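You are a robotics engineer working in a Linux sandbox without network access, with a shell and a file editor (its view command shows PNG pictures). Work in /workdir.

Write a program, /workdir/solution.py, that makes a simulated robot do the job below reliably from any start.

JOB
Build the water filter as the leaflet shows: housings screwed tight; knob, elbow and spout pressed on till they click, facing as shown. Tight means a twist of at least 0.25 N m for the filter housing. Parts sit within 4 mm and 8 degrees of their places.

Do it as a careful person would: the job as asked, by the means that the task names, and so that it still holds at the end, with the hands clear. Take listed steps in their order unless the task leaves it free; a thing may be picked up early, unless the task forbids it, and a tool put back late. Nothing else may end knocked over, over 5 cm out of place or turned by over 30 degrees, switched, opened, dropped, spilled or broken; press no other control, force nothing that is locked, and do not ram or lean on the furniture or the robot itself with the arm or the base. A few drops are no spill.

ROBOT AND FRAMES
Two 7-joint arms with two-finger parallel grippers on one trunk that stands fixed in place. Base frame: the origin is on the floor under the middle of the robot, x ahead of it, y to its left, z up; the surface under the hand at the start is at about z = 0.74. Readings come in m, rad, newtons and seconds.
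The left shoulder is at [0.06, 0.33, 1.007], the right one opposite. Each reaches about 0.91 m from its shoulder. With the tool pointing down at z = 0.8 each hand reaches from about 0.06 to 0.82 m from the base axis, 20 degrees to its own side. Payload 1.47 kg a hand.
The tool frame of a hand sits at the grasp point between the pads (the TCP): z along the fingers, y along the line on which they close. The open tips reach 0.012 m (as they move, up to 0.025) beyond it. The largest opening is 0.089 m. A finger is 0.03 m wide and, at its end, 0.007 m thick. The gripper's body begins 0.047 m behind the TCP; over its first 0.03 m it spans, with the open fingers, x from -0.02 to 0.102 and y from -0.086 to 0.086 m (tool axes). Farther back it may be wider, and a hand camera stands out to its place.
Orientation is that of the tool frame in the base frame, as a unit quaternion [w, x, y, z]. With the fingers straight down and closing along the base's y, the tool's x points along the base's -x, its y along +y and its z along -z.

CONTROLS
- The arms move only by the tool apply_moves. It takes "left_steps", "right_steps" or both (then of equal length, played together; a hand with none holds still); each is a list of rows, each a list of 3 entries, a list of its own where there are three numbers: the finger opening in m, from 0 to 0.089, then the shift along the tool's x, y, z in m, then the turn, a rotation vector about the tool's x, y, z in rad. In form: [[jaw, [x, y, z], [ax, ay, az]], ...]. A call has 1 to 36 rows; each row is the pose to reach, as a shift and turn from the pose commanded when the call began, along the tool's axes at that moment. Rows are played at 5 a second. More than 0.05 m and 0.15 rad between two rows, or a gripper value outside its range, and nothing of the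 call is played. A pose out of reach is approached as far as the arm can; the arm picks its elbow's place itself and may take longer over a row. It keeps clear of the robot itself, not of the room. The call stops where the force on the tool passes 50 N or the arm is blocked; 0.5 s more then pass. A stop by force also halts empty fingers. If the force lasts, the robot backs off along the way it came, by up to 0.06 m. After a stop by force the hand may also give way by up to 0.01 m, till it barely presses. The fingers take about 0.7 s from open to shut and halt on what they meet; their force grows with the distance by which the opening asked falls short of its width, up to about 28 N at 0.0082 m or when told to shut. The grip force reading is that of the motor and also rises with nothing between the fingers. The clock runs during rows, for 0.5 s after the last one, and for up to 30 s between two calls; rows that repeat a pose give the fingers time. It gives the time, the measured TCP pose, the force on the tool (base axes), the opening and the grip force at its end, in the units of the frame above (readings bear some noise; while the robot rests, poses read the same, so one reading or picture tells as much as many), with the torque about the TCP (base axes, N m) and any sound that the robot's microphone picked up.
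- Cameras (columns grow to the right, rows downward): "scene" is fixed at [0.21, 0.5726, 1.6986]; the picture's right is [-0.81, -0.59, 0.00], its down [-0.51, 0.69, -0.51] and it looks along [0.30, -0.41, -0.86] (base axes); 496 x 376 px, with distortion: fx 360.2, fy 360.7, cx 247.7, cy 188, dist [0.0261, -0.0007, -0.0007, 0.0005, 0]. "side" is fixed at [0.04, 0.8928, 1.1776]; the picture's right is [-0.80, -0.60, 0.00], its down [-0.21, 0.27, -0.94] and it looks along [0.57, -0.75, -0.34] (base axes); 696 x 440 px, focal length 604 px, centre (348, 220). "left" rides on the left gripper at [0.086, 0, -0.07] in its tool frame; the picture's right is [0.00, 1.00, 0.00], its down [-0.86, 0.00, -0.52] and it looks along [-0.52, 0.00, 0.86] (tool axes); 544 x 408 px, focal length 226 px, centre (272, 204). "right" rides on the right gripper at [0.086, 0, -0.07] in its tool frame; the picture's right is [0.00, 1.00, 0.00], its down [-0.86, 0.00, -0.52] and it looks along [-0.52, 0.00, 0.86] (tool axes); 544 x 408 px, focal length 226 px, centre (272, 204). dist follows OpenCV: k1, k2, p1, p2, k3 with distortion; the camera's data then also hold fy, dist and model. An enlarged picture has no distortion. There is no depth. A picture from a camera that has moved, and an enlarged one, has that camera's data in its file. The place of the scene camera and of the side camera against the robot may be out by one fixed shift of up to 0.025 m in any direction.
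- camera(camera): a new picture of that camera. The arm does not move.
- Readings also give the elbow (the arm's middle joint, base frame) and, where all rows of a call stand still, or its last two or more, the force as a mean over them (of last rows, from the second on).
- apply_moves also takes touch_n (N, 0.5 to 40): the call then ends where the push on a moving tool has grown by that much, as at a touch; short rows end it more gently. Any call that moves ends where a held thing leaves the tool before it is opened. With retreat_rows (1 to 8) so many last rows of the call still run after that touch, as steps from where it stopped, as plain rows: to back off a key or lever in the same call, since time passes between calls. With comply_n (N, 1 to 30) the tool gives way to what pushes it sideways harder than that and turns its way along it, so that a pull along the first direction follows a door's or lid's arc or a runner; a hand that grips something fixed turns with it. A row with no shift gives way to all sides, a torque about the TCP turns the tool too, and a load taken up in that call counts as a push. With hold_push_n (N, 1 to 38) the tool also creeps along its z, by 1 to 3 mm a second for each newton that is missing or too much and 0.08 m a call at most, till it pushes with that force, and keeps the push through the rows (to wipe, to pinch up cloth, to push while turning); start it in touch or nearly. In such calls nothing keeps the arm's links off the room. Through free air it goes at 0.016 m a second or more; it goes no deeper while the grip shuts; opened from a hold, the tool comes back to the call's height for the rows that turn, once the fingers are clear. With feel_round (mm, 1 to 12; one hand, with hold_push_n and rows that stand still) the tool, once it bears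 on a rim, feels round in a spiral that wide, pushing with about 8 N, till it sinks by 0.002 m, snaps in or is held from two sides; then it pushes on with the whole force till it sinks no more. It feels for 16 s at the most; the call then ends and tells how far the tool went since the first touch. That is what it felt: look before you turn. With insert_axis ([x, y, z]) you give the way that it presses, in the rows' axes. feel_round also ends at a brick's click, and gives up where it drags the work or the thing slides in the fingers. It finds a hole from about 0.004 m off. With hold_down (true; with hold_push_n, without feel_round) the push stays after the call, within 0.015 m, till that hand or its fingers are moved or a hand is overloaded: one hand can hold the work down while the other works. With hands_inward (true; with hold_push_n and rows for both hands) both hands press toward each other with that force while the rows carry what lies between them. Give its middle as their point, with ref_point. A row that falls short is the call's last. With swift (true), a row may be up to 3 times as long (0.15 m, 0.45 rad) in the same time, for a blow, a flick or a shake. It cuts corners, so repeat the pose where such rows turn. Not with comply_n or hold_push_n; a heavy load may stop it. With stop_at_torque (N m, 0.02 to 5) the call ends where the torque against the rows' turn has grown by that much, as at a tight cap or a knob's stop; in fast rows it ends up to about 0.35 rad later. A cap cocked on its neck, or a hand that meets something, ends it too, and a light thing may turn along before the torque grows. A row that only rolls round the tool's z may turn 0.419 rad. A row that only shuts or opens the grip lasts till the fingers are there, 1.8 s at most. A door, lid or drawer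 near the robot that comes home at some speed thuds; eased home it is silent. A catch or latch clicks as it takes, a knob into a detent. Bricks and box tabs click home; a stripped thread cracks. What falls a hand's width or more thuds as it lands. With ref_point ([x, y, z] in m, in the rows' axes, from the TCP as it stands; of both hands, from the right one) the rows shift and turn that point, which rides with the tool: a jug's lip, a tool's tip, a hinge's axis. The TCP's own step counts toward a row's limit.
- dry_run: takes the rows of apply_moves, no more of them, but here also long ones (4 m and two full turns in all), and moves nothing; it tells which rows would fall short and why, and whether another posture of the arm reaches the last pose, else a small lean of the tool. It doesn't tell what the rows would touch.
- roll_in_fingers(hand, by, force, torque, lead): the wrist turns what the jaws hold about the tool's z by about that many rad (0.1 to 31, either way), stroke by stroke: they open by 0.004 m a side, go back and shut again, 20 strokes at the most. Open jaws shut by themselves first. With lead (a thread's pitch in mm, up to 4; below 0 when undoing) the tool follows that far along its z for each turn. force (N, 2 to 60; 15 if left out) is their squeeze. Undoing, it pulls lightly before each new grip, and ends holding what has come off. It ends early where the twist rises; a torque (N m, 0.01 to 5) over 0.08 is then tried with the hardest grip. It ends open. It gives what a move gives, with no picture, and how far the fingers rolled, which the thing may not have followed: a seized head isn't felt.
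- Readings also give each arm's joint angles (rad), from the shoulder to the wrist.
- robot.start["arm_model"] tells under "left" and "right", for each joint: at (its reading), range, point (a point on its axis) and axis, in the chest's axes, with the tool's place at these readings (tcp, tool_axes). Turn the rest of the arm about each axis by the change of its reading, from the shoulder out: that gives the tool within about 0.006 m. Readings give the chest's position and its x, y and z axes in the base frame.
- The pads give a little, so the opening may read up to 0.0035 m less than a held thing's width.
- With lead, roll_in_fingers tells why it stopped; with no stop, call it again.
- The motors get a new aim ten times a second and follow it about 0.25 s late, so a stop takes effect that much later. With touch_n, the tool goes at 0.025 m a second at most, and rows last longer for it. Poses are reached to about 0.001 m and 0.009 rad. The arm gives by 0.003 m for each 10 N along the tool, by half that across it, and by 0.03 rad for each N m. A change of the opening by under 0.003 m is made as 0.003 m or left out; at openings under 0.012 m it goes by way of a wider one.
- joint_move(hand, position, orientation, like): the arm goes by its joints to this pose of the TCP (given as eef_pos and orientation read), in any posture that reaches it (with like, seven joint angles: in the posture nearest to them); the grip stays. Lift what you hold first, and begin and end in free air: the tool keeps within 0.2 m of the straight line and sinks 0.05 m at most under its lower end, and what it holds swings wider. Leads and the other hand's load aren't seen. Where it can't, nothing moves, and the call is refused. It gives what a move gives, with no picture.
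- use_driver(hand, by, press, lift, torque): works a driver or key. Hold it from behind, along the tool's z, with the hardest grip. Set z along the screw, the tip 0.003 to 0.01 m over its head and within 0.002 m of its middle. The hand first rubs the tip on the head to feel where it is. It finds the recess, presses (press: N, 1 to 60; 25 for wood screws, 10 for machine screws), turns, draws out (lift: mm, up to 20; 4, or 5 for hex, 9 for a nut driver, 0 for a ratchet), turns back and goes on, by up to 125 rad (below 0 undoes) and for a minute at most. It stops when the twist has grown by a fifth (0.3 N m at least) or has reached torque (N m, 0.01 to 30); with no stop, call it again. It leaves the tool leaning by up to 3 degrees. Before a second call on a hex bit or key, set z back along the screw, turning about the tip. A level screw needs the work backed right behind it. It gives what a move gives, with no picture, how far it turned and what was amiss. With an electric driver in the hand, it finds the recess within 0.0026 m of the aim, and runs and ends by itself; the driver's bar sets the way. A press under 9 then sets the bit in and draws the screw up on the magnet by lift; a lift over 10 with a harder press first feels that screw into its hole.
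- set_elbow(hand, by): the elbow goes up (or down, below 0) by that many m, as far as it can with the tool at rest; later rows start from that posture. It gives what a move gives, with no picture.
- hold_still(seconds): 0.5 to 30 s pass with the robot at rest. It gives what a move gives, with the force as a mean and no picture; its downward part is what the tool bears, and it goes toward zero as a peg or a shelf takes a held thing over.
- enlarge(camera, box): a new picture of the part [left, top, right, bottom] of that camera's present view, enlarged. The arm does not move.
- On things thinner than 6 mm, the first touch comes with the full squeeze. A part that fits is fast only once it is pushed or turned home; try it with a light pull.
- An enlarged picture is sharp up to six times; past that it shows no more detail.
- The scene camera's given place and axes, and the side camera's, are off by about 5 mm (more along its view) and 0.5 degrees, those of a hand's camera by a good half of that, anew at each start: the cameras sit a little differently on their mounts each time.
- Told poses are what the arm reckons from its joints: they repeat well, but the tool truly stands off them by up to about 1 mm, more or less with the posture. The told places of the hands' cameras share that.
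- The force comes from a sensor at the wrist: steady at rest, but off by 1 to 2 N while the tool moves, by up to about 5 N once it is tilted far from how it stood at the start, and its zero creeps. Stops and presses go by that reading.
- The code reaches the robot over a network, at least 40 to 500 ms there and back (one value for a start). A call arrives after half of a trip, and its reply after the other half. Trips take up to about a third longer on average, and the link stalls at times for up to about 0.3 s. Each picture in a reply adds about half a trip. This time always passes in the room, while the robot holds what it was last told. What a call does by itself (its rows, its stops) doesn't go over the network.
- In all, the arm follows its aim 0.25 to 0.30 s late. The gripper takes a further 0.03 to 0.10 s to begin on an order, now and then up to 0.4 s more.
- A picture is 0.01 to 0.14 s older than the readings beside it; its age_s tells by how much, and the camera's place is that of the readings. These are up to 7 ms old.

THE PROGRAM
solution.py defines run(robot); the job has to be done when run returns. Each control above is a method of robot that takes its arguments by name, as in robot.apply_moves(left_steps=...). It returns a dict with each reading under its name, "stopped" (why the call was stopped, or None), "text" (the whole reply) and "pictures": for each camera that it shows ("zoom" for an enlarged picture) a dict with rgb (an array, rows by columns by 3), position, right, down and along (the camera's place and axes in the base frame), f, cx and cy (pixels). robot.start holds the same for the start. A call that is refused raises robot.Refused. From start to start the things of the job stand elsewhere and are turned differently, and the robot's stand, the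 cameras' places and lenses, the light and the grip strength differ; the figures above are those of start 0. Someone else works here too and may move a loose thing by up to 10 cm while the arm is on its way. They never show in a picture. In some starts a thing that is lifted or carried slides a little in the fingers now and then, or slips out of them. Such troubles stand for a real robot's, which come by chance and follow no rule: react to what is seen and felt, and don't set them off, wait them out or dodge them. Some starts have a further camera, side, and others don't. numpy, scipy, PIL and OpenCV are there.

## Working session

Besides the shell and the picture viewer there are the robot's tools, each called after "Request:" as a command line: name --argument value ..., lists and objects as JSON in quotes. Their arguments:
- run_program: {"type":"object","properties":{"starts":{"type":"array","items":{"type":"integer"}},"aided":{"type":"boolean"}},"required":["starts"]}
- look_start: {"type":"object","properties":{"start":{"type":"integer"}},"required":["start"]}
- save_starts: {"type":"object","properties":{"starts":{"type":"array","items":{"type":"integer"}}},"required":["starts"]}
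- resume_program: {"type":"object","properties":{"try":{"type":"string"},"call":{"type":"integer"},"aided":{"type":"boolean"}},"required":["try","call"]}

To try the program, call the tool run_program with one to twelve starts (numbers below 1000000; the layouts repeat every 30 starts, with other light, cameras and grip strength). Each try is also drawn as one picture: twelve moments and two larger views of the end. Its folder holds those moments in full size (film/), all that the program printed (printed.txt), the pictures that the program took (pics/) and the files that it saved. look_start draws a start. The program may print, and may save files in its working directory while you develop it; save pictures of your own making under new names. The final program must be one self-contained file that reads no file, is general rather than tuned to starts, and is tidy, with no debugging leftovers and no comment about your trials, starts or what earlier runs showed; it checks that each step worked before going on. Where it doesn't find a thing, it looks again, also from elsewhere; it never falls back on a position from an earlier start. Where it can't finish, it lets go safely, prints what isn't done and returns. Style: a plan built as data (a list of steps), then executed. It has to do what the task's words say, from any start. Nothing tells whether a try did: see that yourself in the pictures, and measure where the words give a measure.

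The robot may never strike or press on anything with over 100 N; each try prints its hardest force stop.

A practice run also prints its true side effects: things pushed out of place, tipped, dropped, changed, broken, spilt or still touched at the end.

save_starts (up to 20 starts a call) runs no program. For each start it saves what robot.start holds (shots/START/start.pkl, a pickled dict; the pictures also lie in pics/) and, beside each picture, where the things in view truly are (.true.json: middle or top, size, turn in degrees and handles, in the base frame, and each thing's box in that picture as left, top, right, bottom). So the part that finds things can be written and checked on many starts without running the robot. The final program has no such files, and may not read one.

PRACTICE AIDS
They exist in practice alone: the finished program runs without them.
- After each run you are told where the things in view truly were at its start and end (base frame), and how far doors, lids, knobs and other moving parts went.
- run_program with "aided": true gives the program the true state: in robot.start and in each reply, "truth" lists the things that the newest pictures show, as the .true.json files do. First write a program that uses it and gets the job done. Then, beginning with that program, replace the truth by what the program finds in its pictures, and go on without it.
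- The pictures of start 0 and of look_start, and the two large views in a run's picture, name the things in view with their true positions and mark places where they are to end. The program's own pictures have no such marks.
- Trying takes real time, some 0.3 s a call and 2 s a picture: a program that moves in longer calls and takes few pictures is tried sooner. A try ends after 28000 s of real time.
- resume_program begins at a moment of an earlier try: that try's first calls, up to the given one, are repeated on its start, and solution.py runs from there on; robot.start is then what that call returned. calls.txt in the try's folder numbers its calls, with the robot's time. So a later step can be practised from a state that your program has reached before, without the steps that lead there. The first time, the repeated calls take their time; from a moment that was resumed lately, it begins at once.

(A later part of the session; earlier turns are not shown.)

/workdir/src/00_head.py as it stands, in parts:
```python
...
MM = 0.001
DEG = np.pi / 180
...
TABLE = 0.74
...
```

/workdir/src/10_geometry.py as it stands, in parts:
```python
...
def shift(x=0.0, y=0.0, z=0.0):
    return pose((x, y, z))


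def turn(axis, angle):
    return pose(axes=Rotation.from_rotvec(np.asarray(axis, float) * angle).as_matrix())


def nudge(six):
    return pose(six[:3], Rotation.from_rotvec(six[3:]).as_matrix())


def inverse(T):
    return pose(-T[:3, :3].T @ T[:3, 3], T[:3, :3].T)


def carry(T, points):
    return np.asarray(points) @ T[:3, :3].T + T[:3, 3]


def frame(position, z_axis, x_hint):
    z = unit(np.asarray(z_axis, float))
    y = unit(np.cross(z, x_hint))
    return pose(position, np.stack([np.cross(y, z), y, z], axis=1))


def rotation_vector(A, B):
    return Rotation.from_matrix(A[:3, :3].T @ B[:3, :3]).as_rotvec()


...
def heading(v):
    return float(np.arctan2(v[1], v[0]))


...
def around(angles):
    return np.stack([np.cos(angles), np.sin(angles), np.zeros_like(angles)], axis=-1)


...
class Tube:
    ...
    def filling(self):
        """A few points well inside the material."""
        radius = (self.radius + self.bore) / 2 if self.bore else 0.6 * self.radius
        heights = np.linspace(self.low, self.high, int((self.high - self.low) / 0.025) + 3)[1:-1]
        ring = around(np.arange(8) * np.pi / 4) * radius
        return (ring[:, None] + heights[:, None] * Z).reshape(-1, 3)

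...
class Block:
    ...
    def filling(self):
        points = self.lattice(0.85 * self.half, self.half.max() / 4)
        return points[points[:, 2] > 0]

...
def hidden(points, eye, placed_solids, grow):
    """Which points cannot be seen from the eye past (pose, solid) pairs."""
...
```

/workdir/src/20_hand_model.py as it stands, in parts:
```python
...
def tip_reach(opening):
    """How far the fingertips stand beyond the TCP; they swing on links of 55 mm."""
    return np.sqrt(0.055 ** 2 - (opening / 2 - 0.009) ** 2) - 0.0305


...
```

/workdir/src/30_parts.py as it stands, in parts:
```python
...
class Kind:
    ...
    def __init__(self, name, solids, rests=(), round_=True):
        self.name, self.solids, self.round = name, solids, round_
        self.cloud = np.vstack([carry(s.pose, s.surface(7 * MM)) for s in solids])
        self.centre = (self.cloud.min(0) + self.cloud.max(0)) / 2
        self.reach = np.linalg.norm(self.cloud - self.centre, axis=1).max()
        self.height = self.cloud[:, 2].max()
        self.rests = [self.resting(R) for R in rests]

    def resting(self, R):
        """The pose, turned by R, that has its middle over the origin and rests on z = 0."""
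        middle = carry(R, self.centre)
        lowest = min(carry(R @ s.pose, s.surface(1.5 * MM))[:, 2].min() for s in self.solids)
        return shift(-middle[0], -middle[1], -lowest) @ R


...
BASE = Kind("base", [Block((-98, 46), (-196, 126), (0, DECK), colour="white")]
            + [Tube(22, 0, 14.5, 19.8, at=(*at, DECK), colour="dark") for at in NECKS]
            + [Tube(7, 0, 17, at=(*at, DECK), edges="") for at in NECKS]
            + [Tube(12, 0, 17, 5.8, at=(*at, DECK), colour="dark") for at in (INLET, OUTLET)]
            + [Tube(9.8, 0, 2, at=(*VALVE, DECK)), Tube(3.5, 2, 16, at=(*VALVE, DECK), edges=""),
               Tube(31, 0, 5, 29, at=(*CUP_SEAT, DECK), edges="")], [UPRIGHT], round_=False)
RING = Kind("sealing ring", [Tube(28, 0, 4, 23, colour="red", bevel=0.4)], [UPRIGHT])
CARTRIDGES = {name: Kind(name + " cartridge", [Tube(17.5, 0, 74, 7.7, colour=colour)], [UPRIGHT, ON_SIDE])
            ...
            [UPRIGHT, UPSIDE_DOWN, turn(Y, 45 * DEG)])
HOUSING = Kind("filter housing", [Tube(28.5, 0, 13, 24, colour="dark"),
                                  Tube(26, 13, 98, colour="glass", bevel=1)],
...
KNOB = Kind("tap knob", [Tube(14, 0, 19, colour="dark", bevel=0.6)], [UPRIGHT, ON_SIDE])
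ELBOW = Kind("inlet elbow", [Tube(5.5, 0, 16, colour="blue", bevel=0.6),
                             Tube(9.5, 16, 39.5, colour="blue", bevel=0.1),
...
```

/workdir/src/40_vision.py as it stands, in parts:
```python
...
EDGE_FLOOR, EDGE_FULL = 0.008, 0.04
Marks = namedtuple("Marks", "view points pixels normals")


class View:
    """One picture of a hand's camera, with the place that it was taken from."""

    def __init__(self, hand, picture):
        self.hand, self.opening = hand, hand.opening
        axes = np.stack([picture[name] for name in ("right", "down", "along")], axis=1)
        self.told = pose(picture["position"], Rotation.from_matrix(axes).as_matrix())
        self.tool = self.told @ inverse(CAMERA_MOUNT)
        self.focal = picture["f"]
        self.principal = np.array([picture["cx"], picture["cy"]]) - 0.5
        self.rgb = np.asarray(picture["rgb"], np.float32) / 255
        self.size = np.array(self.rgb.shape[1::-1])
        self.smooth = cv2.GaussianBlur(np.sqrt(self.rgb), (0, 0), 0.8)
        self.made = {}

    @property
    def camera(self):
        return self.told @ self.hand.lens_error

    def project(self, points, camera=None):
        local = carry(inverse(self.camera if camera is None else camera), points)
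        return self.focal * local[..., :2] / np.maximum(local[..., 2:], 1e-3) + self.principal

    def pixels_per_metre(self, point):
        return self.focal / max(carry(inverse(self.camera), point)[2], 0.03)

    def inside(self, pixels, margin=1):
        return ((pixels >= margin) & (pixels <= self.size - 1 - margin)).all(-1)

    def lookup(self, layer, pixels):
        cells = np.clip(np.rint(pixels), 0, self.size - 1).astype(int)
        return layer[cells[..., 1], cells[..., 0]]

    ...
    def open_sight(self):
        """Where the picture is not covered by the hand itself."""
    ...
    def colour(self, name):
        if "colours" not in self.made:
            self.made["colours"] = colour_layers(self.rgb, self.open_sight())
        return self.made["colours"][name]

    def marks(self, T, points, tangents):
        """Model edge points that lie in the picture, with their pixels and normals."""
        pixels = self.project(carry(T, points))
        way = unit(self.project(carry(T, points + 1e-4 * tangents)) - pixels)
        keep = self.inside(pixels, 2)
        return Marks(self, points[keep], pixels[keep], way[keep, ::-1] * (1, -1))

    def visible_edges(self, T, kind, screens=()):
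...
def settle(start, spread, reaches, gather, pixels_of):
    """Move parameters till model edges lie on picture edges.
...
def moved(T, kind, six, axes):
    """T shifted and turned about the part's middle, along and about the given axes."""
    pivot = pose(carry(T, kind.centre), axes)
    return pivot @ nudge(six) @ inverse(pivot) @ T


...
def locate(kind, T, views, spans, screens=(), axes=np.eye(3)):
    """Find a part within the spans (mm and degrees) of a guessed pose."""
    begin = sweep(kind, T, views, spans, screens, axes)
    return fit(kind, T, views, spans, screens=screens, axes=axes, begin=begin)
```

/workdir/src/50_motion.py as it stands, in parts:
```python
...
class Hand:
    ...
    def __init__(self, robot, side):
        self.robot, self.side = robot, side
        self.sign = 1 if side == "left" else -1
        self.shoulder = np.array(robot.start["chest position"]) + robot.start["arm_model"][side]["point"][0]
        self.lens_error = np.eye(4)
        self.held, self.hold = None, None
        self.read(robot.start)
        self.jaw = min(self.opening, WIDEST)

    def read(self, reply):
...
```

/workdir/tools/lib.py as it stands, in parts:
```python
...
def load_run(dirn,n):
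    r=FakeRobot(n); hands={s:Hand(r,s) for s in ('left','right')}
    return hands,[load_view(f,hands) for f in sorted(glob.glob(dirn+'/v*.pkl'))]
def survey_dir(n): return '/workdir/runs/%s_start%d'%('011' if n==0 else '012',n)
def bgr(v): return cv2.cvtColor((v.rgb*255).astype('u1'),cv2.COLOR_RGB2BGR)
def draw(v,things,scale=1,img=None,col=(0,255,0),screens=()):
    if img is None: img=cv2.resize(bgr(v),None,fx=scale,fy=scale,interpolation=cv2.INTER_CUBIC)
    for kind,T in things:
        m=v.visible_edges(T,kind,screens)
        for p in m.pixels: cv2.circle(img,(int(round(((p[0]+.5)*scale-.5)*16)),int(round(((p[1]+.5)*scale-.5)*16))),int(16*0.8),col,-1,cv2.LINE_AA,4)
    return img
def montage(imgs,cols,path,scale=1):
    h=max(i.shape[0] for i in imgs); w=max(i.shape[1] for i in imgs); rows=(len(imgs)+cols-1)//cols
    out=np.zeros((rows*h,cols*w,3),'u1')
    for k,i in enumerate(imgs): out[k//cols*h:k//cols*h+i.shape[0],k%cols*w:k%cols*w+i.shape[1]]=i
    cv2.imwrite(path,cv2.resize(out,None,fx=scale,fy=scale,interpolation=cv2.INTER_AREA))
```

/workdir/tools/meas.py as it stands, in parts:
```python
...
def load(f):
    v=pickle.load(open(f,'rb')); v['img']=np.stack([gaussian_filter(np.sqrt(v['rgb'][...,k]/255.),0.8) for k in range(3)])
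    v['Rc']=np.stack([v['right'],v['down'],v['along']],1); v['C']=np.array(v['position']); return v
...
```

View /tmp/m.png

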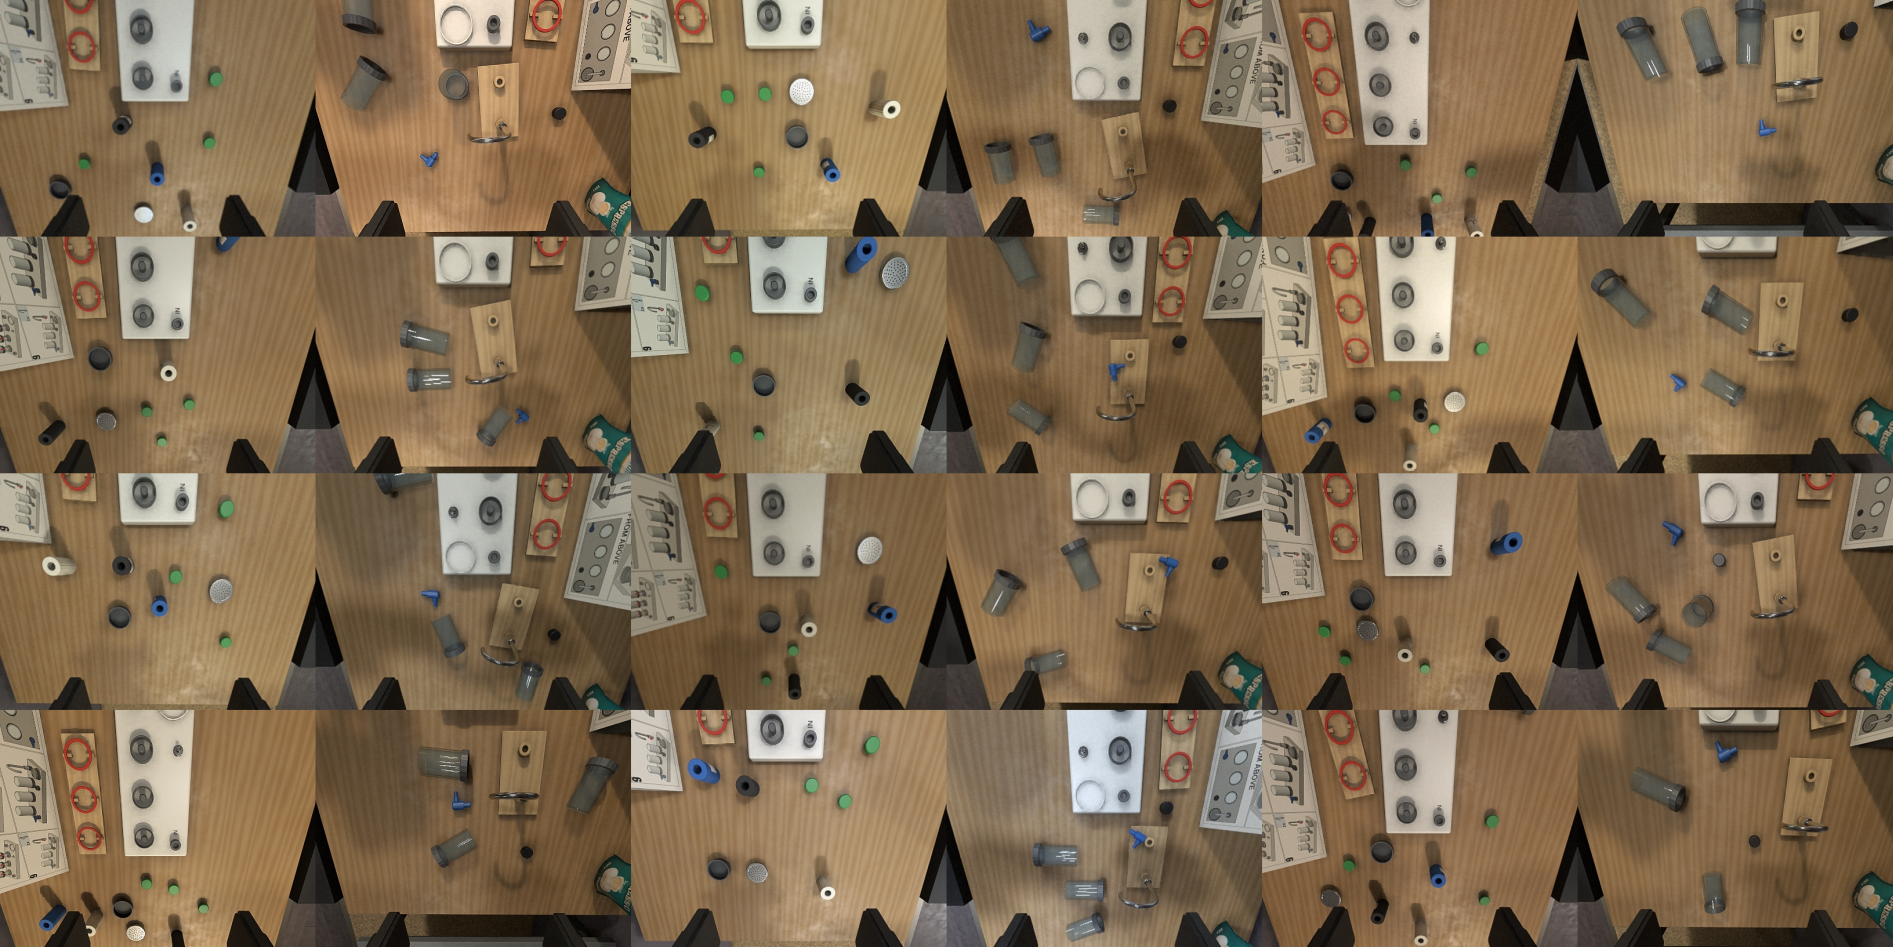

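```bash
cd /workdir; cat > /tmp/a.py <<'E'
exec(open('/workdir/tools/lib.py').read())
import collections
import matplotlib; matplotlib.use('Agg'); import matplotlib.pyplot as plt
D=collections.defaultdict(list)
for n in range(13):
    H,V=load_run(survey_dir(n),n); truth=pickle.load(open(survey_dir(n)+'/truth.pkl','rb'))
    if n==0: print([t for t in truth if t['name'] in('filter housing','inlet elbow')])
    for v in V[:4]+V[8:12]:
        L=np.log(cv2.GaussianBlur(v.rgb,(0,0),0.8)+0.02)
        F=np.stack([L[...,0]-L[...,1],L[...,2]-L[...,1],L[...,1]],-1)
        ok=v.open_sight()&(F[...,0]-F[...,1]>0.2)
        F=F-np.median(F[ok],0)
        g=np.random.rand(60,2)*(0.55,1.1)+(0.3,-0.55); P=np.c_[g,np.full(60,TABLE)]
        px=v.project(P); px=px[v.inside(px)]; px=px[v.lookup(v.open_sight(),px)]; D['table'].append(v.lookup(F,px))
        rings=np.mean([t['centre'] for t in truth if t['name']=='sealing ring'],0)
        for t in truth:
            c=np.array(t['centre']); nm=t['name']
            if nm=='sealing ring': P=c+around(np.arange(8)*.785+.39)*.0255
            elif nm=='inlet elbow': P=c+np.random.randn(3,3)*.001
            else: P=c+around(np.arange(8)*.785)*(min(t['size'])*0.3)
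            px=v.project(P); px=px[v.inside(px)]; px=px[v.lookup(v.open_sight(),px)]; D[nm].append(v.lookup(F,px))
fig,ax=plt.subplots(2,6,figsize=(20,8))
tab=np.vstack(D['table'])
for a,(k,d) in zip(ax.flat,D.items()):
    d=np.vstack(d); a.scatter(tab[:,1]-tab[:,0],tab[:,2],s=1,c='0.7'); 
    a.scatter(d[:,1]-d[:,0],d[:,2],s=3,c=d[:,0],cmap='jet',vmin=-.8,vmax=.4); a.set_title(k); a.set_xlim(-1.2,2.6); a.set_ylim(-2.3,1.1); a.grid()
    print(k,len(d),np.percentile(d,[10,50,90],axis=0).T.round(2).tolist())
plt.tight_layout(); plt.savefig('/tmp/m.png',dpi=80)
E
python3 /tmp/a.py
```

```text
Traceback (most recent call last):
  File "/tmp/a.py", line 3, in <module>
    import matplotlib; matplotlib.use('Agg'); import matplotlib.pyplot as plt
    ^^^^^^^^^^^^^^^^^
ModuleNotFoundError: No module named 'matplotlib'
```

View /tmp/m.png

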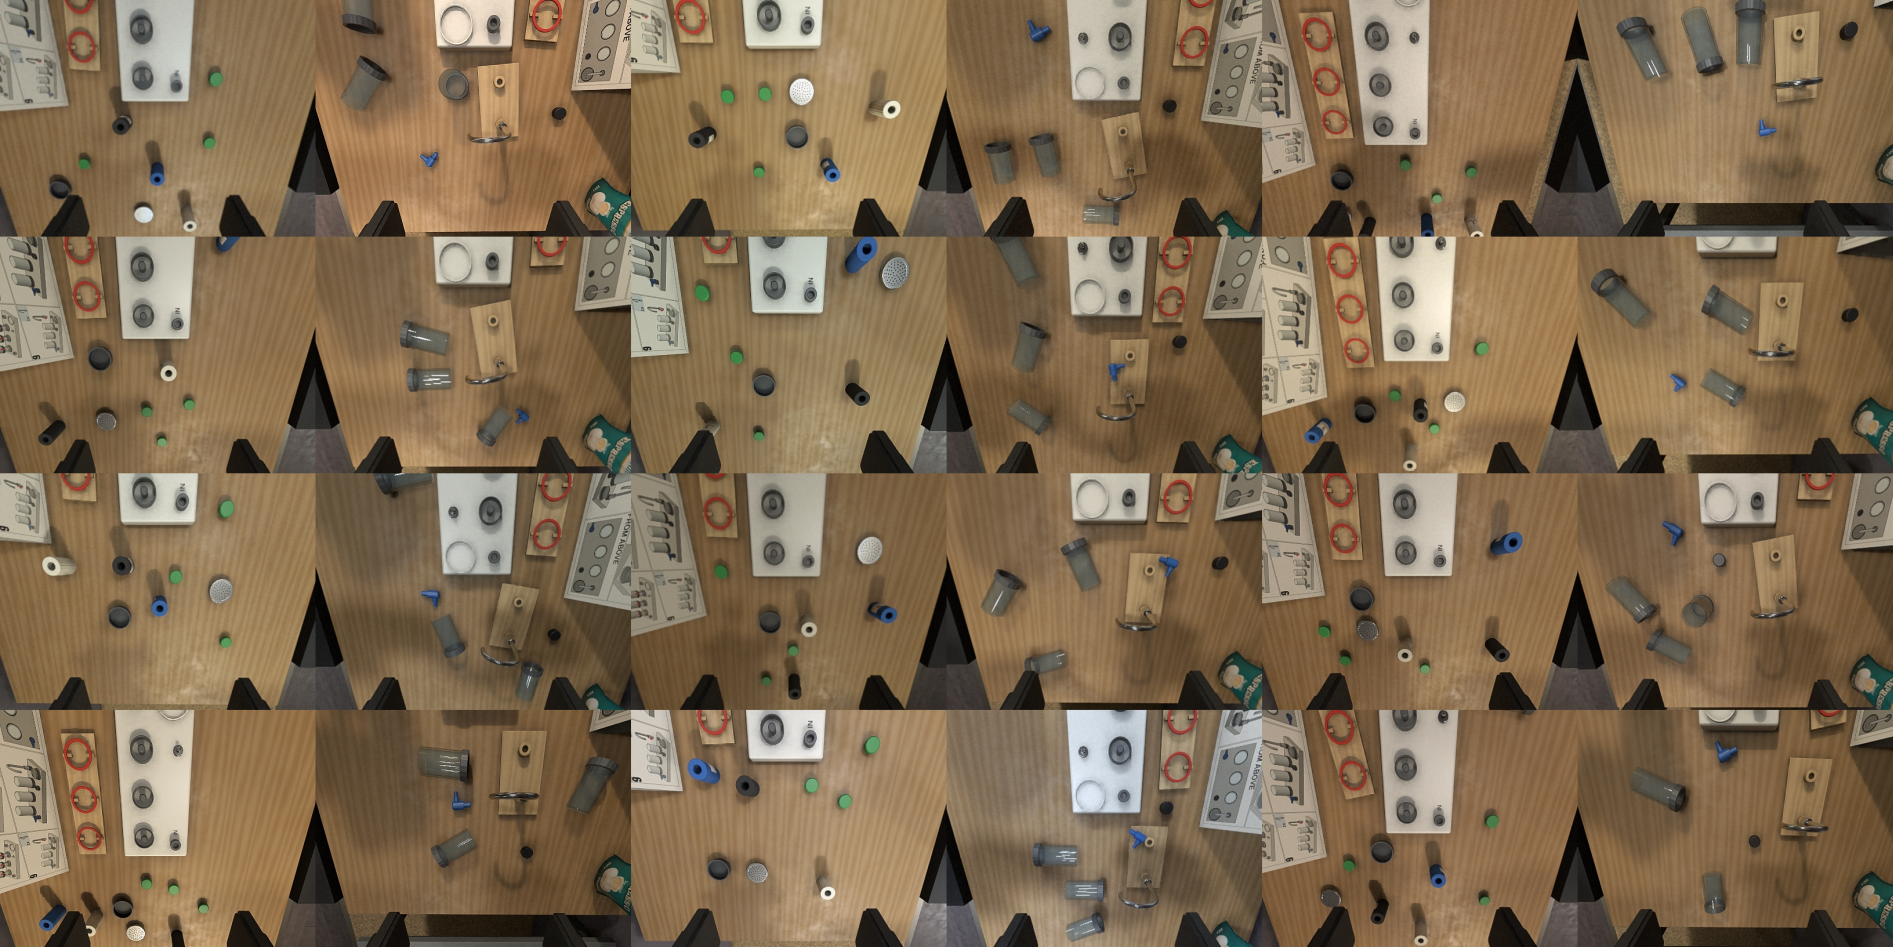

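```bash
cd /workdir; python3 - <<'E'
s=open('/tmp/a.py').read()
s=s.replace("import matplotlib; matplotlib.use('Agg'); import matplotlib.pyplot as plt\n","")
s=s[:s.index("fig,ax=")]+'''
for k,d in D.items():
    d=np.vstack(d); d=np.c_[d,d[:,1]-d[:,0]]
    print(k,len(d),np.percentile(d,[5,20,50,80,95],axis=0).T.round(2).tolist())
'''
s=s.replace("F=F-np.median(F[ok],0)","m=np.median(F[ok],0); F=F-m; D['wood'].append(m[None])")
open('/tmp/a.py','w').write(s)
E
python3 /tmp/a.py
```

```text
[{'name': 'filter housing', 'centre': [0.525, -0.185, 0.789], 'size': [0.057, 0.057, 0.098], 'yaw': -90.0, 'tilt': 0, 'foot_top_z': [0.74, 0.838]}, {'name': 'filter housing', 'centre': [0.351, -0.035, 0.767], 'size': [0.057, 0.057, 0.098], 'yaw': 85.0, 'tilt': 92, 'foot_top_z': [0.737, 0.797]}, {'name': 'filter housing', 'centre': [0.329, -0.185, 0.767], 'size': [0.057, 0.057, 0.098], 'yaw': -130.0, 'tilt': 92, 'foot_top_z': [0.737, 0.797]}, {'name': 'inlet elbow', 'centre': [0.449, -0.351, 0.748], 'size': [0.04, 0.019, 0.042], 'yaw': -37.0, 'tilt': 90, 'foot_top_z': [0.735, 0.76]}]
wood 104 [[0.16, 0.19, 0.22, 0.24, 0.26], [-0.39, -0.37, -0.36, -0.33, -0.28], [-1.03, -0.93, -0.83, -0.72, -0.65], [-0.62, -0.61, -0.58, -0.52, -0.48]]
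table 2581 [[-0.2, -0.06, -0.0, 0.02, 0.04], [-0.08, -0.04, 0.01, 0.1, 0.28], [-0.47, -0.15, 0.02, 0.17, 0.49], [-0.12, -0.06, 0.01, 0.16, 0.48]]
sealing ring 1062 [[0.01, 0.25, 0.53, 0.69, 0.77], [-0.04, 0.0, 0.04, 0.08, 0.12], [-0.87, -0.72, -0.55, -0.24, 0.11], [-0.7, -0.63, -0.51, -0.22, 0.01]]
white cartridge 318 [[-0.18, -0.17, -0.12, -0.07, -0.03], [0.05, 0.09, 0.16, 0.21, 0.24], [-0.77, -0.33, 0.02, 0.44, 0.6], [0.08, 0.17, 0.28, 0.38, 0.42]]
end plug 1107 [[-0.94, -0.89, -0.78, -0.67, -0.58], [-0.31, -0.26, -0.18, -0.11, -0.04], [-0.19, 0.03, 0.14, 0.23, 0.29], [0.5, 0.55, 0.6, 0.63, 0.65]]
black cartridge 360 [[-0.2, -0.19, -0.15, -0.08, -0.01], [0.06, 0.17, 0.25, 0.3, 0.32], [-1.97, -1.62, -1.13, -0.74, -0.66], [0.08, 0.25, 0.4, 0.49, 0.52]]
blue cartridge 316 [[-0.69, -0.66, -0.62, -0.57, -0.15], [0.24, 0.68, 0.74, 0.78, 0.88], [-1.5, -1.07, -0.5, -0.18, -0.07], [0.4, 1.25, 1.36, 1.45, 1.55]]
drip cup 386 [[-0.24, -0.23, -0.22, -0.2, -0.19], [0.28, 0.31, 0.32, 0.34, 0.35], [-0.77, -0.6, -0.52, -0.34, -0.16], [0.47, 0.52, 0.54, 0.56, 0.57]]
drip grate 349 [[-0.24, -0.21, -0.18, -0.16, -0.15], [0.25, 0.27, 0.29, 0.32, 0.37], [-0.66, -0.51, -0.12, 0.57, 0.71], [0.42, 0.43, 0.46, 0.53, 0.6]]
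filter housing 976 [[-0.23, -0.22, -0.21, -0.19, -0.16], [0.16, 0.21, 0.23, 0.25, 0.29], [-0.35, -0.2, -0.11, -0.01, 0.12], [0.32, 0.39, 0.44, 0.47, 0.52]]
tap knob 347 [[-0.21, -0.2, -0.18, -0.13, -0.02], [0.09, 0.24, 0.28, 0.31, 0.35], [-1.55, -1.25, -0.97, -0.73, -0.39], [0.14, 0.37, 0.46, 0.51, 0.55]]
inlet elbow 138 [[-0.7, -0.62, -0.3, -0.1, -0.03], [0.07, 0.21, 0.55, 0.75, 0.8], [-0.83, -0.56, -0.35, -0.18, -0.05], [0.1, 0.32, 0.85, 1.36, 1.51]]
```

```bash
cd /workdir; python3 - <<'E'
s=open('src/40_vision.py').read()
s=s.replace('''Marks = namedtuple("Marks", "view points pixels normals")
''','''Marks = namedtuple("Marks", "view points pixels normals")


def ramp(value, zero, one):
    return np.clip((value - zero) / (one - zero), 0, 1)


def tones(rgb):
    """Redness, blueness and lightness, as logarithms."""
    red, green, blue = np.moveaxis(np.log(cv2.GaussianBlur(rgb, (0, 0), 0.8) + 0.02), -1, 0)
    return np.stack([red - green, blue - green, green], axis=-1)


def colour_layers(tone):
    """How well each pixel fits the parts' colours, from its tone against the table's wood."""
    red, blue, light = np.moveaxis(tone, -1, 0)
    cool = blue - red
    plain = ramp(cool, 0.95, 0.75) * ramp(red + blue, -0.45, -0.25)
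    grey = ramp(cool, 0.17, 0.35) * plain
    layers = {"grey": grey,
              "white": grey * ramp(light, -0.3, 0.1),
              "glass": grey * ramp(light, -0.7, -0.4) * ramp(light, 0.55, 0.25),
              "dark": np.maximum(grey * ramp(light, 0.15, -0.2), ramp(light, -0.9, -1.2) * plain),
              "pale": ramp(cool, 0.06, 0.2) * plain * ramp(light, -0.8, -0.3),
              "red": ramp(red, 0.12, 0.35),
              "green": ramp(red + blue, -0.4, -0.7) * ramp(red, -0.3, -0.5),
              "blue": ramp(cool, 0.75, 1.05) * ramp(blue, 0.35, 0.5),
              "wood": ramp(np.hypot(red, blue), 0.22, 0.12) * ramp(light, -1.2, -0.9)}
    return {name: (255 * layer).astype(np.uint8) for name, layer in layers.items()}
''')
s=s.replace('''colour_layers(self.rgb, self.open_sight())''','''colour_layers(tones(self.rgb) - self.hand.wood)''')
open('src/40_vision.py','w').write(s)
s=open('src/50_motion.py').read()
s=s.replace("        self.lens_error = np.eye(4)\n","        self.lens_error, self.wood = np.eye(4), None\n")
open('src/50_motion.py','w').write(s)
E
cat > src/45_finding.py <<'E'


# ---------------------------------------------------------------- finding

CELL = 0.004
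WORK_AREA = ((0.24, -0.72), (1.0, 0.72))
Find = namedtuple("Find", "score kind pose")


def wood_tone(views):
    samples = np.vstack([tones(v.rgb)[v.open_sight()][::17] for v in views])
    return np.median(samples[samples[:, 0] - samples[:, 1] > 0.25], axis=0)


class ColourMap:
    """The colours that a set of views shows on level grids over an area."""

    def __init__(self, views, area=WORK_AREA):
        self.views, self.corner = views, np.array(area[0])
        self.shape = tuple(np.ceil((area[1] - self.corner) / CELL).astype(int))
        self.levels = {}

    def warp(self, view, layer, z):
        grid = np.array([[0, CELL, self.corner[0]], [CELL, 0, self.corner[1]], [0, 0, z], [0, 0, 1]])
        lens = np.array([[view.focal, 0, view.principal[0]], [0, view.focal, view.principal[1]], [0, 0, 1]])
        return cv2.warpPerspective(layer, lens @ (inverse(view.camera) @ grid)[:3], self.shape[::-1],
                                   flags=cv2.INTER_LINEAR | cv2.WARP_INVERSE_MAP).astype(np.float32)

    def level(self, colour, z):
        """The mean fit to a colour at a height, over the views that show the place."""
        key = colour, round(z / 0.006)
        if key not in self.levels:
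            total, weight = 0.0, 0.3
            for view in self.views:
                seen = self.warp(view, view.open_sight().astype(np.float32), key[1] * 0.006)
                total = total + seen * self.warp(view, view.colour(colour), key[1] * 0.006) / 255
                weight = weight + seen
            self.levels[key] = total / weight
        return self.levels[key]

    def match(self, kind, T):
        """For each cell, how well the colours fit the part if it is moved there from T."""
        total = np.zeros(self.shape, np.float32)
        for colour, points in kind.colours:
            for x, y, z in carry(T, points):
                move = np.array([[1, 0, -round(y / CELL)], [0, 1, -round(x / CELL)]], np.float32)
                total += cv2.warpAffine(self.level(colour, z), move, self.shape[::-1],
                                        flags=cv2.INTER_NEAREST) / len(points)
        return total / len(kind.colours)

    def places(self, kind, rests, yaws, count, free=lambda T: True):
        """The likeliest poses by colour alone."""
        poses = [turn(Z, yaw) @ rest for rest in rests
                 for yaw in ([0] if kind.round and abs(rest[2, 2]) > 0.99 else yaws)]
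        matches = np.stack([self.match(kind, T) for T in poses])
        best = cv2.GaussianBlur(matches.max(0), (0, 0), 0.8)
        cells = np.argwhere((best == maximum_filter(best, 5)) & (best > 0.2))
        found = []
        for i, j in sorted(cells, key=lambda cell: -best[cell[0], cell[1]]):
            T = shift(*(self.corner + CELL * np.array([i, j]))) @ poses[matches[:, i, j].argmax()]
            if free(T):
                found.append(T)
                if len(found) == count:
                    break
        return found


def colour_fit(kind, T, views, screens=()):
    """How well the pictures show the part's colours where T puts it."""
    shares = []
    for colour, points in kind.colours:
        placed, values = carry(T, points), []
        for view in views:
            pixels = view.project(placed)
            seen = view.inside(pixels) & view.lookup(view.open_sight(), pixels)
            if seen.any():
                seen &= ~hidden(placed, view.camera[:3, 3], screens, 0.0)
                values.append(view.lookup(view.colour(colour), pixels[seen]) / 255)
        if sum(map(len, values)):
            shares.append(np.concatenate(values).mean())
    return float(np.mean(shares)) if shares else 0.0
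E
python3 - <<'E'
s=open('/workdir/src/30_parts.py').read()
s=s.replace('''        self.rests = [self.resting(R) for R in rests]
''','''        self.rests = [self.resting(R) for R in rests]
        self.colours = [(colour, np.vstack([carry(s.pose, s.filling()) for s in solids if s.colour == colour]))
                        for colour in sorted({s.colour for s in solids if s.colour})]
''')
open('/workdir/src/30_parts.py','w').write(s)
E
cat > /tmp/a.py <<'E'
exec(open('/workdir/tools/lib.py').read())
im=[]
for n in range(12):
    H,V=load_run(survey_dir(n),n)
    for k,s in ((0,'left'),(8,'right')): H[s].wood=wood_tone(V[k:k+4])
    W=V[:4]+V[8:12]
    t=time.time(); M=ColourMap(W)
    P=M.places(BASE,[shift(z=TABLE)@BASE.rests[0]],np.arange(-20,21,5)*DEG,1); t1=time.time()
    T,sup=locate(BASE,P[0],W,(10,10,0,0,0,4)); t2=time.time()
    print(n,P[0][:3,3],round(heading(P[0][:3,0])/DEG,1),T[:3,3],round(heading(T[:3,0])/DEG,1),round(sup,2),round(colour_fit(BASE,T,W),2),round(t1-t,2),round(t2-t1,2))
    im.append(draw(V[4],[(BASE,T)]))
montage(im,4,'/tmp/m.png',0.8)
E
python3 /tmp/a.py
```

```text
0 [0.59  0.083 0.74 ] 0.0 [0.5908 0.0849 0.74  ] 0.1 0.44 0.86 0.17 1.01
1 [ 0.59  -0.017  0.74 ] 0.0 [ 0.5919 -0.015   0.74  ] 0.1 0.54 0.88 0.16 0.96
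2 [0.642 0.183 0.74 ] 0.0 [0.6395 0.1838 0.74  ] 0.0 0.59 0.94 0.17 0.73
3 [0.59  0.087 0.74 ] 0.0 [0.5873 0.0882 0.74  ] 0.8 0.4 0.78 0.18 1.1
4 [0.59  0.031 0.74 ] 0.0 [0.5937 0.0338 0.74  ] 0.2 0.47 0.76 0.17 1.28
5 [0.59  0.135 0.74 ] 0.0 [0.5904 0.1324 0.74  ] -0.6 0.44 0.83 0.18 0.98
6 [ 0.59  -0.013  0.74 ] 0.0 [ 0.5927 -0.0138  0.74  ] 0.1 0.45 0.8 0.17 1.04
7 [0.59  0.087 0.74 ] 0.0 [0.5902 0.0842 0.74  ] 1.6 0.41 0.81 0.19 1.16
8 [0.594 0.087 0.74 ] 0.0 [0.5909 0.0859 0.74  ] 0.7 0.43 0.87 0.17 1.16
9 [0.59  0.183 0.74 ] 0.0 [0.5895 0.186  0.74  ] 0.7 0.51 0.88 0.16 0.78
10 [ 0.59  -0.017  0.74 ] 0.0 [ 0.5918 -0.014   0.74  ] 0.5 0.55 0.85 0.16 1.01
11 [0.59  0.135 0.74 ] 0.0 [0.5897 0.1366 0.74  ] 0.0 0.59 0.88 0.16 0.84
```

```bash
cd /workdir; cat >> src/45_finding.py <<'E'


def fingertip_marks(view):
    """The outline of the two pads, in the tool's frame."""
    tip, points, tangents = tip_reach(view.opening) - 0.8 * MM, [], []
    for y in (-view.opening / 2, view.opening / 2):
        for start, way, length in (((-14.7 * MM, y, tip - 3 * MM), -Z, 20 * MM),
                                   ((-12 * MM, y, tip), X, 24 * MM),
                                   ((14.7 * MM, y + np.sign(y) * 1.5 * MM, tip), np.sign(y) * Y, 4 * MM)):
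            line = np.array(start) + np.arange(0, length, MM)[:, None] * way
            points.append(line)
            tangents.append(np.tile(way, (len(line), 1)))
    return view.marks(view.tool, np.vstack(points), np.vstack(tangents))


def calibrate(hand, base, base_views, finger_views):
    """Find how the camera truly sits on the hand; gives the base's pose as this arm sees it."""
    def gather(x):
        hand.lens_error, T = nudge(x[:6]), moved(base, BASE, x[6:], np.eye(3))
        return ([(v.visible_edges(T, BASE), v.pixels_per_metre(T[:3, 3])) for v in base_views]
                + [(fingertip_marks(v), v.pixels_per_metre(v.tool[:3, 3])) for v in finger_views])

    def pixels_of(x, i, marks):
        T = moved(base, BASE, x[6:], np.eye(3)) if i < len(base_views) else marks.view.tool
        return marks.view.project(carry(T, marks.points), marks.view.told @ nudge(x[:6]))

    spread = [3 * MM, 3 * MM, 6 * MM] + [0.5 * DEG] * 3 + [5 * MM, 5 * MM, MM, 0.1 * DEG, 0.1 * DEG, 2 * DEG]
    x, support = settle(np.zeros(12), spread, np.array([4, 4, 3, 2, 1.2, 0.8, 0.6]) * MM, gather, pixels_of)
    hand.lens_error = nudge(x[:6])
    return moved(base, BASE, x[6:], np.eye(3)), support
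E
cat > /tmp/a.py <<'E'
exec(open('/workdir/tools/lib.py').read())
im=[]
for n in range(12):
    H,V=load_run(survey_dir(n),n)
    for k,s in ((0,'left'),(8,'right')): H[s].wood=wood_tone(V[k:k+4])
    W=V[:4]+V[8:12]
    P=ColourMap(W).places(BASE,[shift(z=TABLE)@BASE.rests[0]],np.arange(-20,21,5)*DEG,1)
    T,sup=locate(BASE,P[0],W,(10,10,0,0,0,4))
    for k,s in ((0,'left'),(8,'right')):
        t=time.time(); B,sup=calibrate(H[s],T,V[k+4:k+7],[V[k+7]]); L=H[s].lens_error
        B2,sup2=calibrate(H[s],T,V[k+4:k+7],[]); L2=H[s].lens_error; H[s].lens_error=L
        f=lambda L:np.r_[L[:3,3]*1000,rotation_vector(np.eye(4),L)*1000].round(1)
        print(n,s[0],B[:3,3],(rotation_vector(np.eye(4),B)/DEG).round(2),round(sup,2),f(L),f(L2)-f(L),round(time.time()-t,1))
        if n in(1,7):
            im.append(draw(V[k+5],[(BASE,B)])); i=bgr(V[k+7])
            for p in fingertip_marks(V[k+7]).pixels: cv2.circle(i,(int(p[0]*16),int(p[1]*16)),16,(0,255,0),-1,cv2.LINE_AA,4)
            im.append(i)
montage(im[:6],2,'/tmp/m.png',1)
E
python3 /tmp/a.py && echo ok
```

```text
0 l [0.5899 0.0833 0.74  ] [0.03 0.09 0.01] 0.67 [ 2.   1.2 -6.5 -1.4  1.3 -2. ] [ 1.   0.9  0.2  3.1 -2.9 -0.4] 0.3
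0 r [0.5901 0.0848 0.7401] [-0.01  0.02  0.07] 0.78 [-1.7 -0.5  2.   0.6  3.9 -1.8] [ 0.6  0.2  0.2  1.3 -1.7 -1.4] 0.3
1 l [ 0.59   -0.016   0.7395] [-0.04  0.05  0.05] 0.69 [ 2.9  0.4  1.  -0.7  2.1 -1.6] [-0.9 -1.3 -1.3 -5.2  2.9 -2.8] 0.3
1 r [ 0.5909 -0.0159  0.7399] [-0.03  0.    0.11] 0.71 [ 0.2  1.5  2.   1.9 -0.4 -7.5] [-0.3  0.3  0.6  1.5  1.7 -4.7] 0.3
2 l [0.6397 0.1837 0.7403] [-0.02  0.06 -0.28] 0.69 [-1.7 -0.6  0.8  0.9  3.1  3.7] [ 0.2 -0.6  0.9 -0.9 -1.   1.5] 0.3
2 r [0.6396 0.1839 0.7403] [-0.03  0.    0.03] 0.72 [ 1.2 -1.1  1.4 -4.9 -2.2 -0.9] [-0.5  1.4 -0.8  3.   2.1 -7.2] 0.3
3 l [0.5893 0.0851 0.7399] [ 0.07  0.08 -0.19] 0.72 [-1.9 -3.2 -5.3 -0.5  0.1  6.8] [-1.6  2.3  1.   3.4  7.7 -1.8] 0.3
3 r [0.5895 0.0854 0.7402] [ 0.04  0.05 -0.12] 0.67 [ 2.9 -0.7 -2.   0.6 -1.1 -2.3] [-1.1  1.  -0.1  3.1  3.1  0.6] 0.3
4 l [0.5926 0.0343 0.7406] [-0.07  0.01  0.04] 0.48 [-1.9  4.3  2.1 11.8  6.1  1.4] [ 2.  -3.   0.1 -9.3 -7.8  9.6] 0.3
4 r [0.5917 0.0337 0.7402] [-0.01  0.01  0.18] 0.49 [ -1.3  -4.9  -1.4 -10.7   4.    3.2] [ 1.2  2.3  0.4  8.4 -3.3  3. ] 0.3
5 l [0.5893 0.135  0.7393] [ 0.02  0.07 -0.08] 0.66 [ 1.3 -3.3  2.5 -3.4  4.2 -4. ] [ 0.   0.8  0.7  3.5 -0.3  1.7] 0.3
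5 r [0.5897 0.1345 0.7386] [-0.09  0.05  0.47] 0.69 [-0.6 -0.8  4.2 -4.8  3.1 -7.3] [-0.2  0.  -0.1  0.2  0.4  2.3] 0.3
6 l [ 0.5906 -0.0135  0.7397] [0.06 0.03 0.44] 0.48 [ -1.6  -4.1  -0.5 -10.1   2.5  -7.3] [  2.9   4.1  -0.2  12.9 -10.5  -5. ] 0.3
6 r [ 0.5902 -0.0156  0.7405] [-0.04  0.02 -0.21] 0.58 [-1.  -2.8  1.6 -3.1 -0.3  4.5] [ 1.3  2.5 -1.   6.6 -4.   5.2] 0.3
7 l [0.5912 0.0832 0.7405] [-0.02  0.05 -0.17] 0.69 [-1.9 -1.6 -1.8  2.4 -0.2 -1.7] [ 0.2  0.   0.7  0.8 -1.4  2.2] 0.3
7 r [0.5903 0.0842 0.7398] [-0.09  0.05  0.13] 0.72 [-5.   0.3 -3.3 -1.4  0.5 -2.2] [ 0.4  0.2  0.7  1.2 -0.5 -0.7] 0.3
8 l [0.5906 0.0854 0.74  ] [0.01 0.06 0.15] 0.73 [-1.   0.3 -0.4  5.5  4.3  1. ] [ 0.8 -0.6  0.1 -1.8 -2.5 -2.5] 0.3
8 r [0.5896 0.0851 0.7394] [-0.02  0.03  0.17] 0.74 [-0.4 -2.8  2.8  4.3 -1.7 -6.6] [ 1.5  0.4 -1.3 -1.9 -4.4  7. ] 0.3
9 l [0.5905 0.1851 0.7401] [ 0.05  0.04 -0.14] 0.75 [-0.5 -1.2 -0.4  1.3  0.8  4.5] [ 0.6  0.3  0.2  0.9 -2.3  1.7] 0.4
9 r [0.5906 0.1851 0.7398] [ 0.01  0.03 -0.11] 0.75 [-2.2 -2.9 -3.4 -1.9  0.1 -5.3] [ 2.  -0.5  1.2  0.  -5.7  0.1] 0.3
10 l [ 0.5892 -0.0157  0.7403] [0.01 0.03 0.04] 0.71 [ 1.1  0.5 -1.4  4.  -2.4  0.9] [ 0.5  0.   0.2  0.2 -1.6 -0.1] 0.3
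10 r [ 0.5906 -0.0146  0.7407] [ 0.07  0.03 -0.07] 0.73 [-1.1 -1.8 -0.1  4.1  0.7  9.4] [ 1.1  0.4  0.2  1.8 -3.7  1.5] 0.3
11 l [0.5904 0.1345 0.7401] [ 0.06  0.06 -0.01] 0.73 [-1.4  0.8 -3.1  0.3  1.2 -1.7] [ 1.6  0.1 -0.2 -0.3 -4.9  2.1] 0.3
11 r [0.5904 0.1348 0.7399] [0.03 0.05 0.1 ] 0.75 [ 1.6 -0.5  2.2 -4.5 -4.  -4.8] [-0.2  0.1  0.2  0.7  1.  -1.1] 0.3
ok
```

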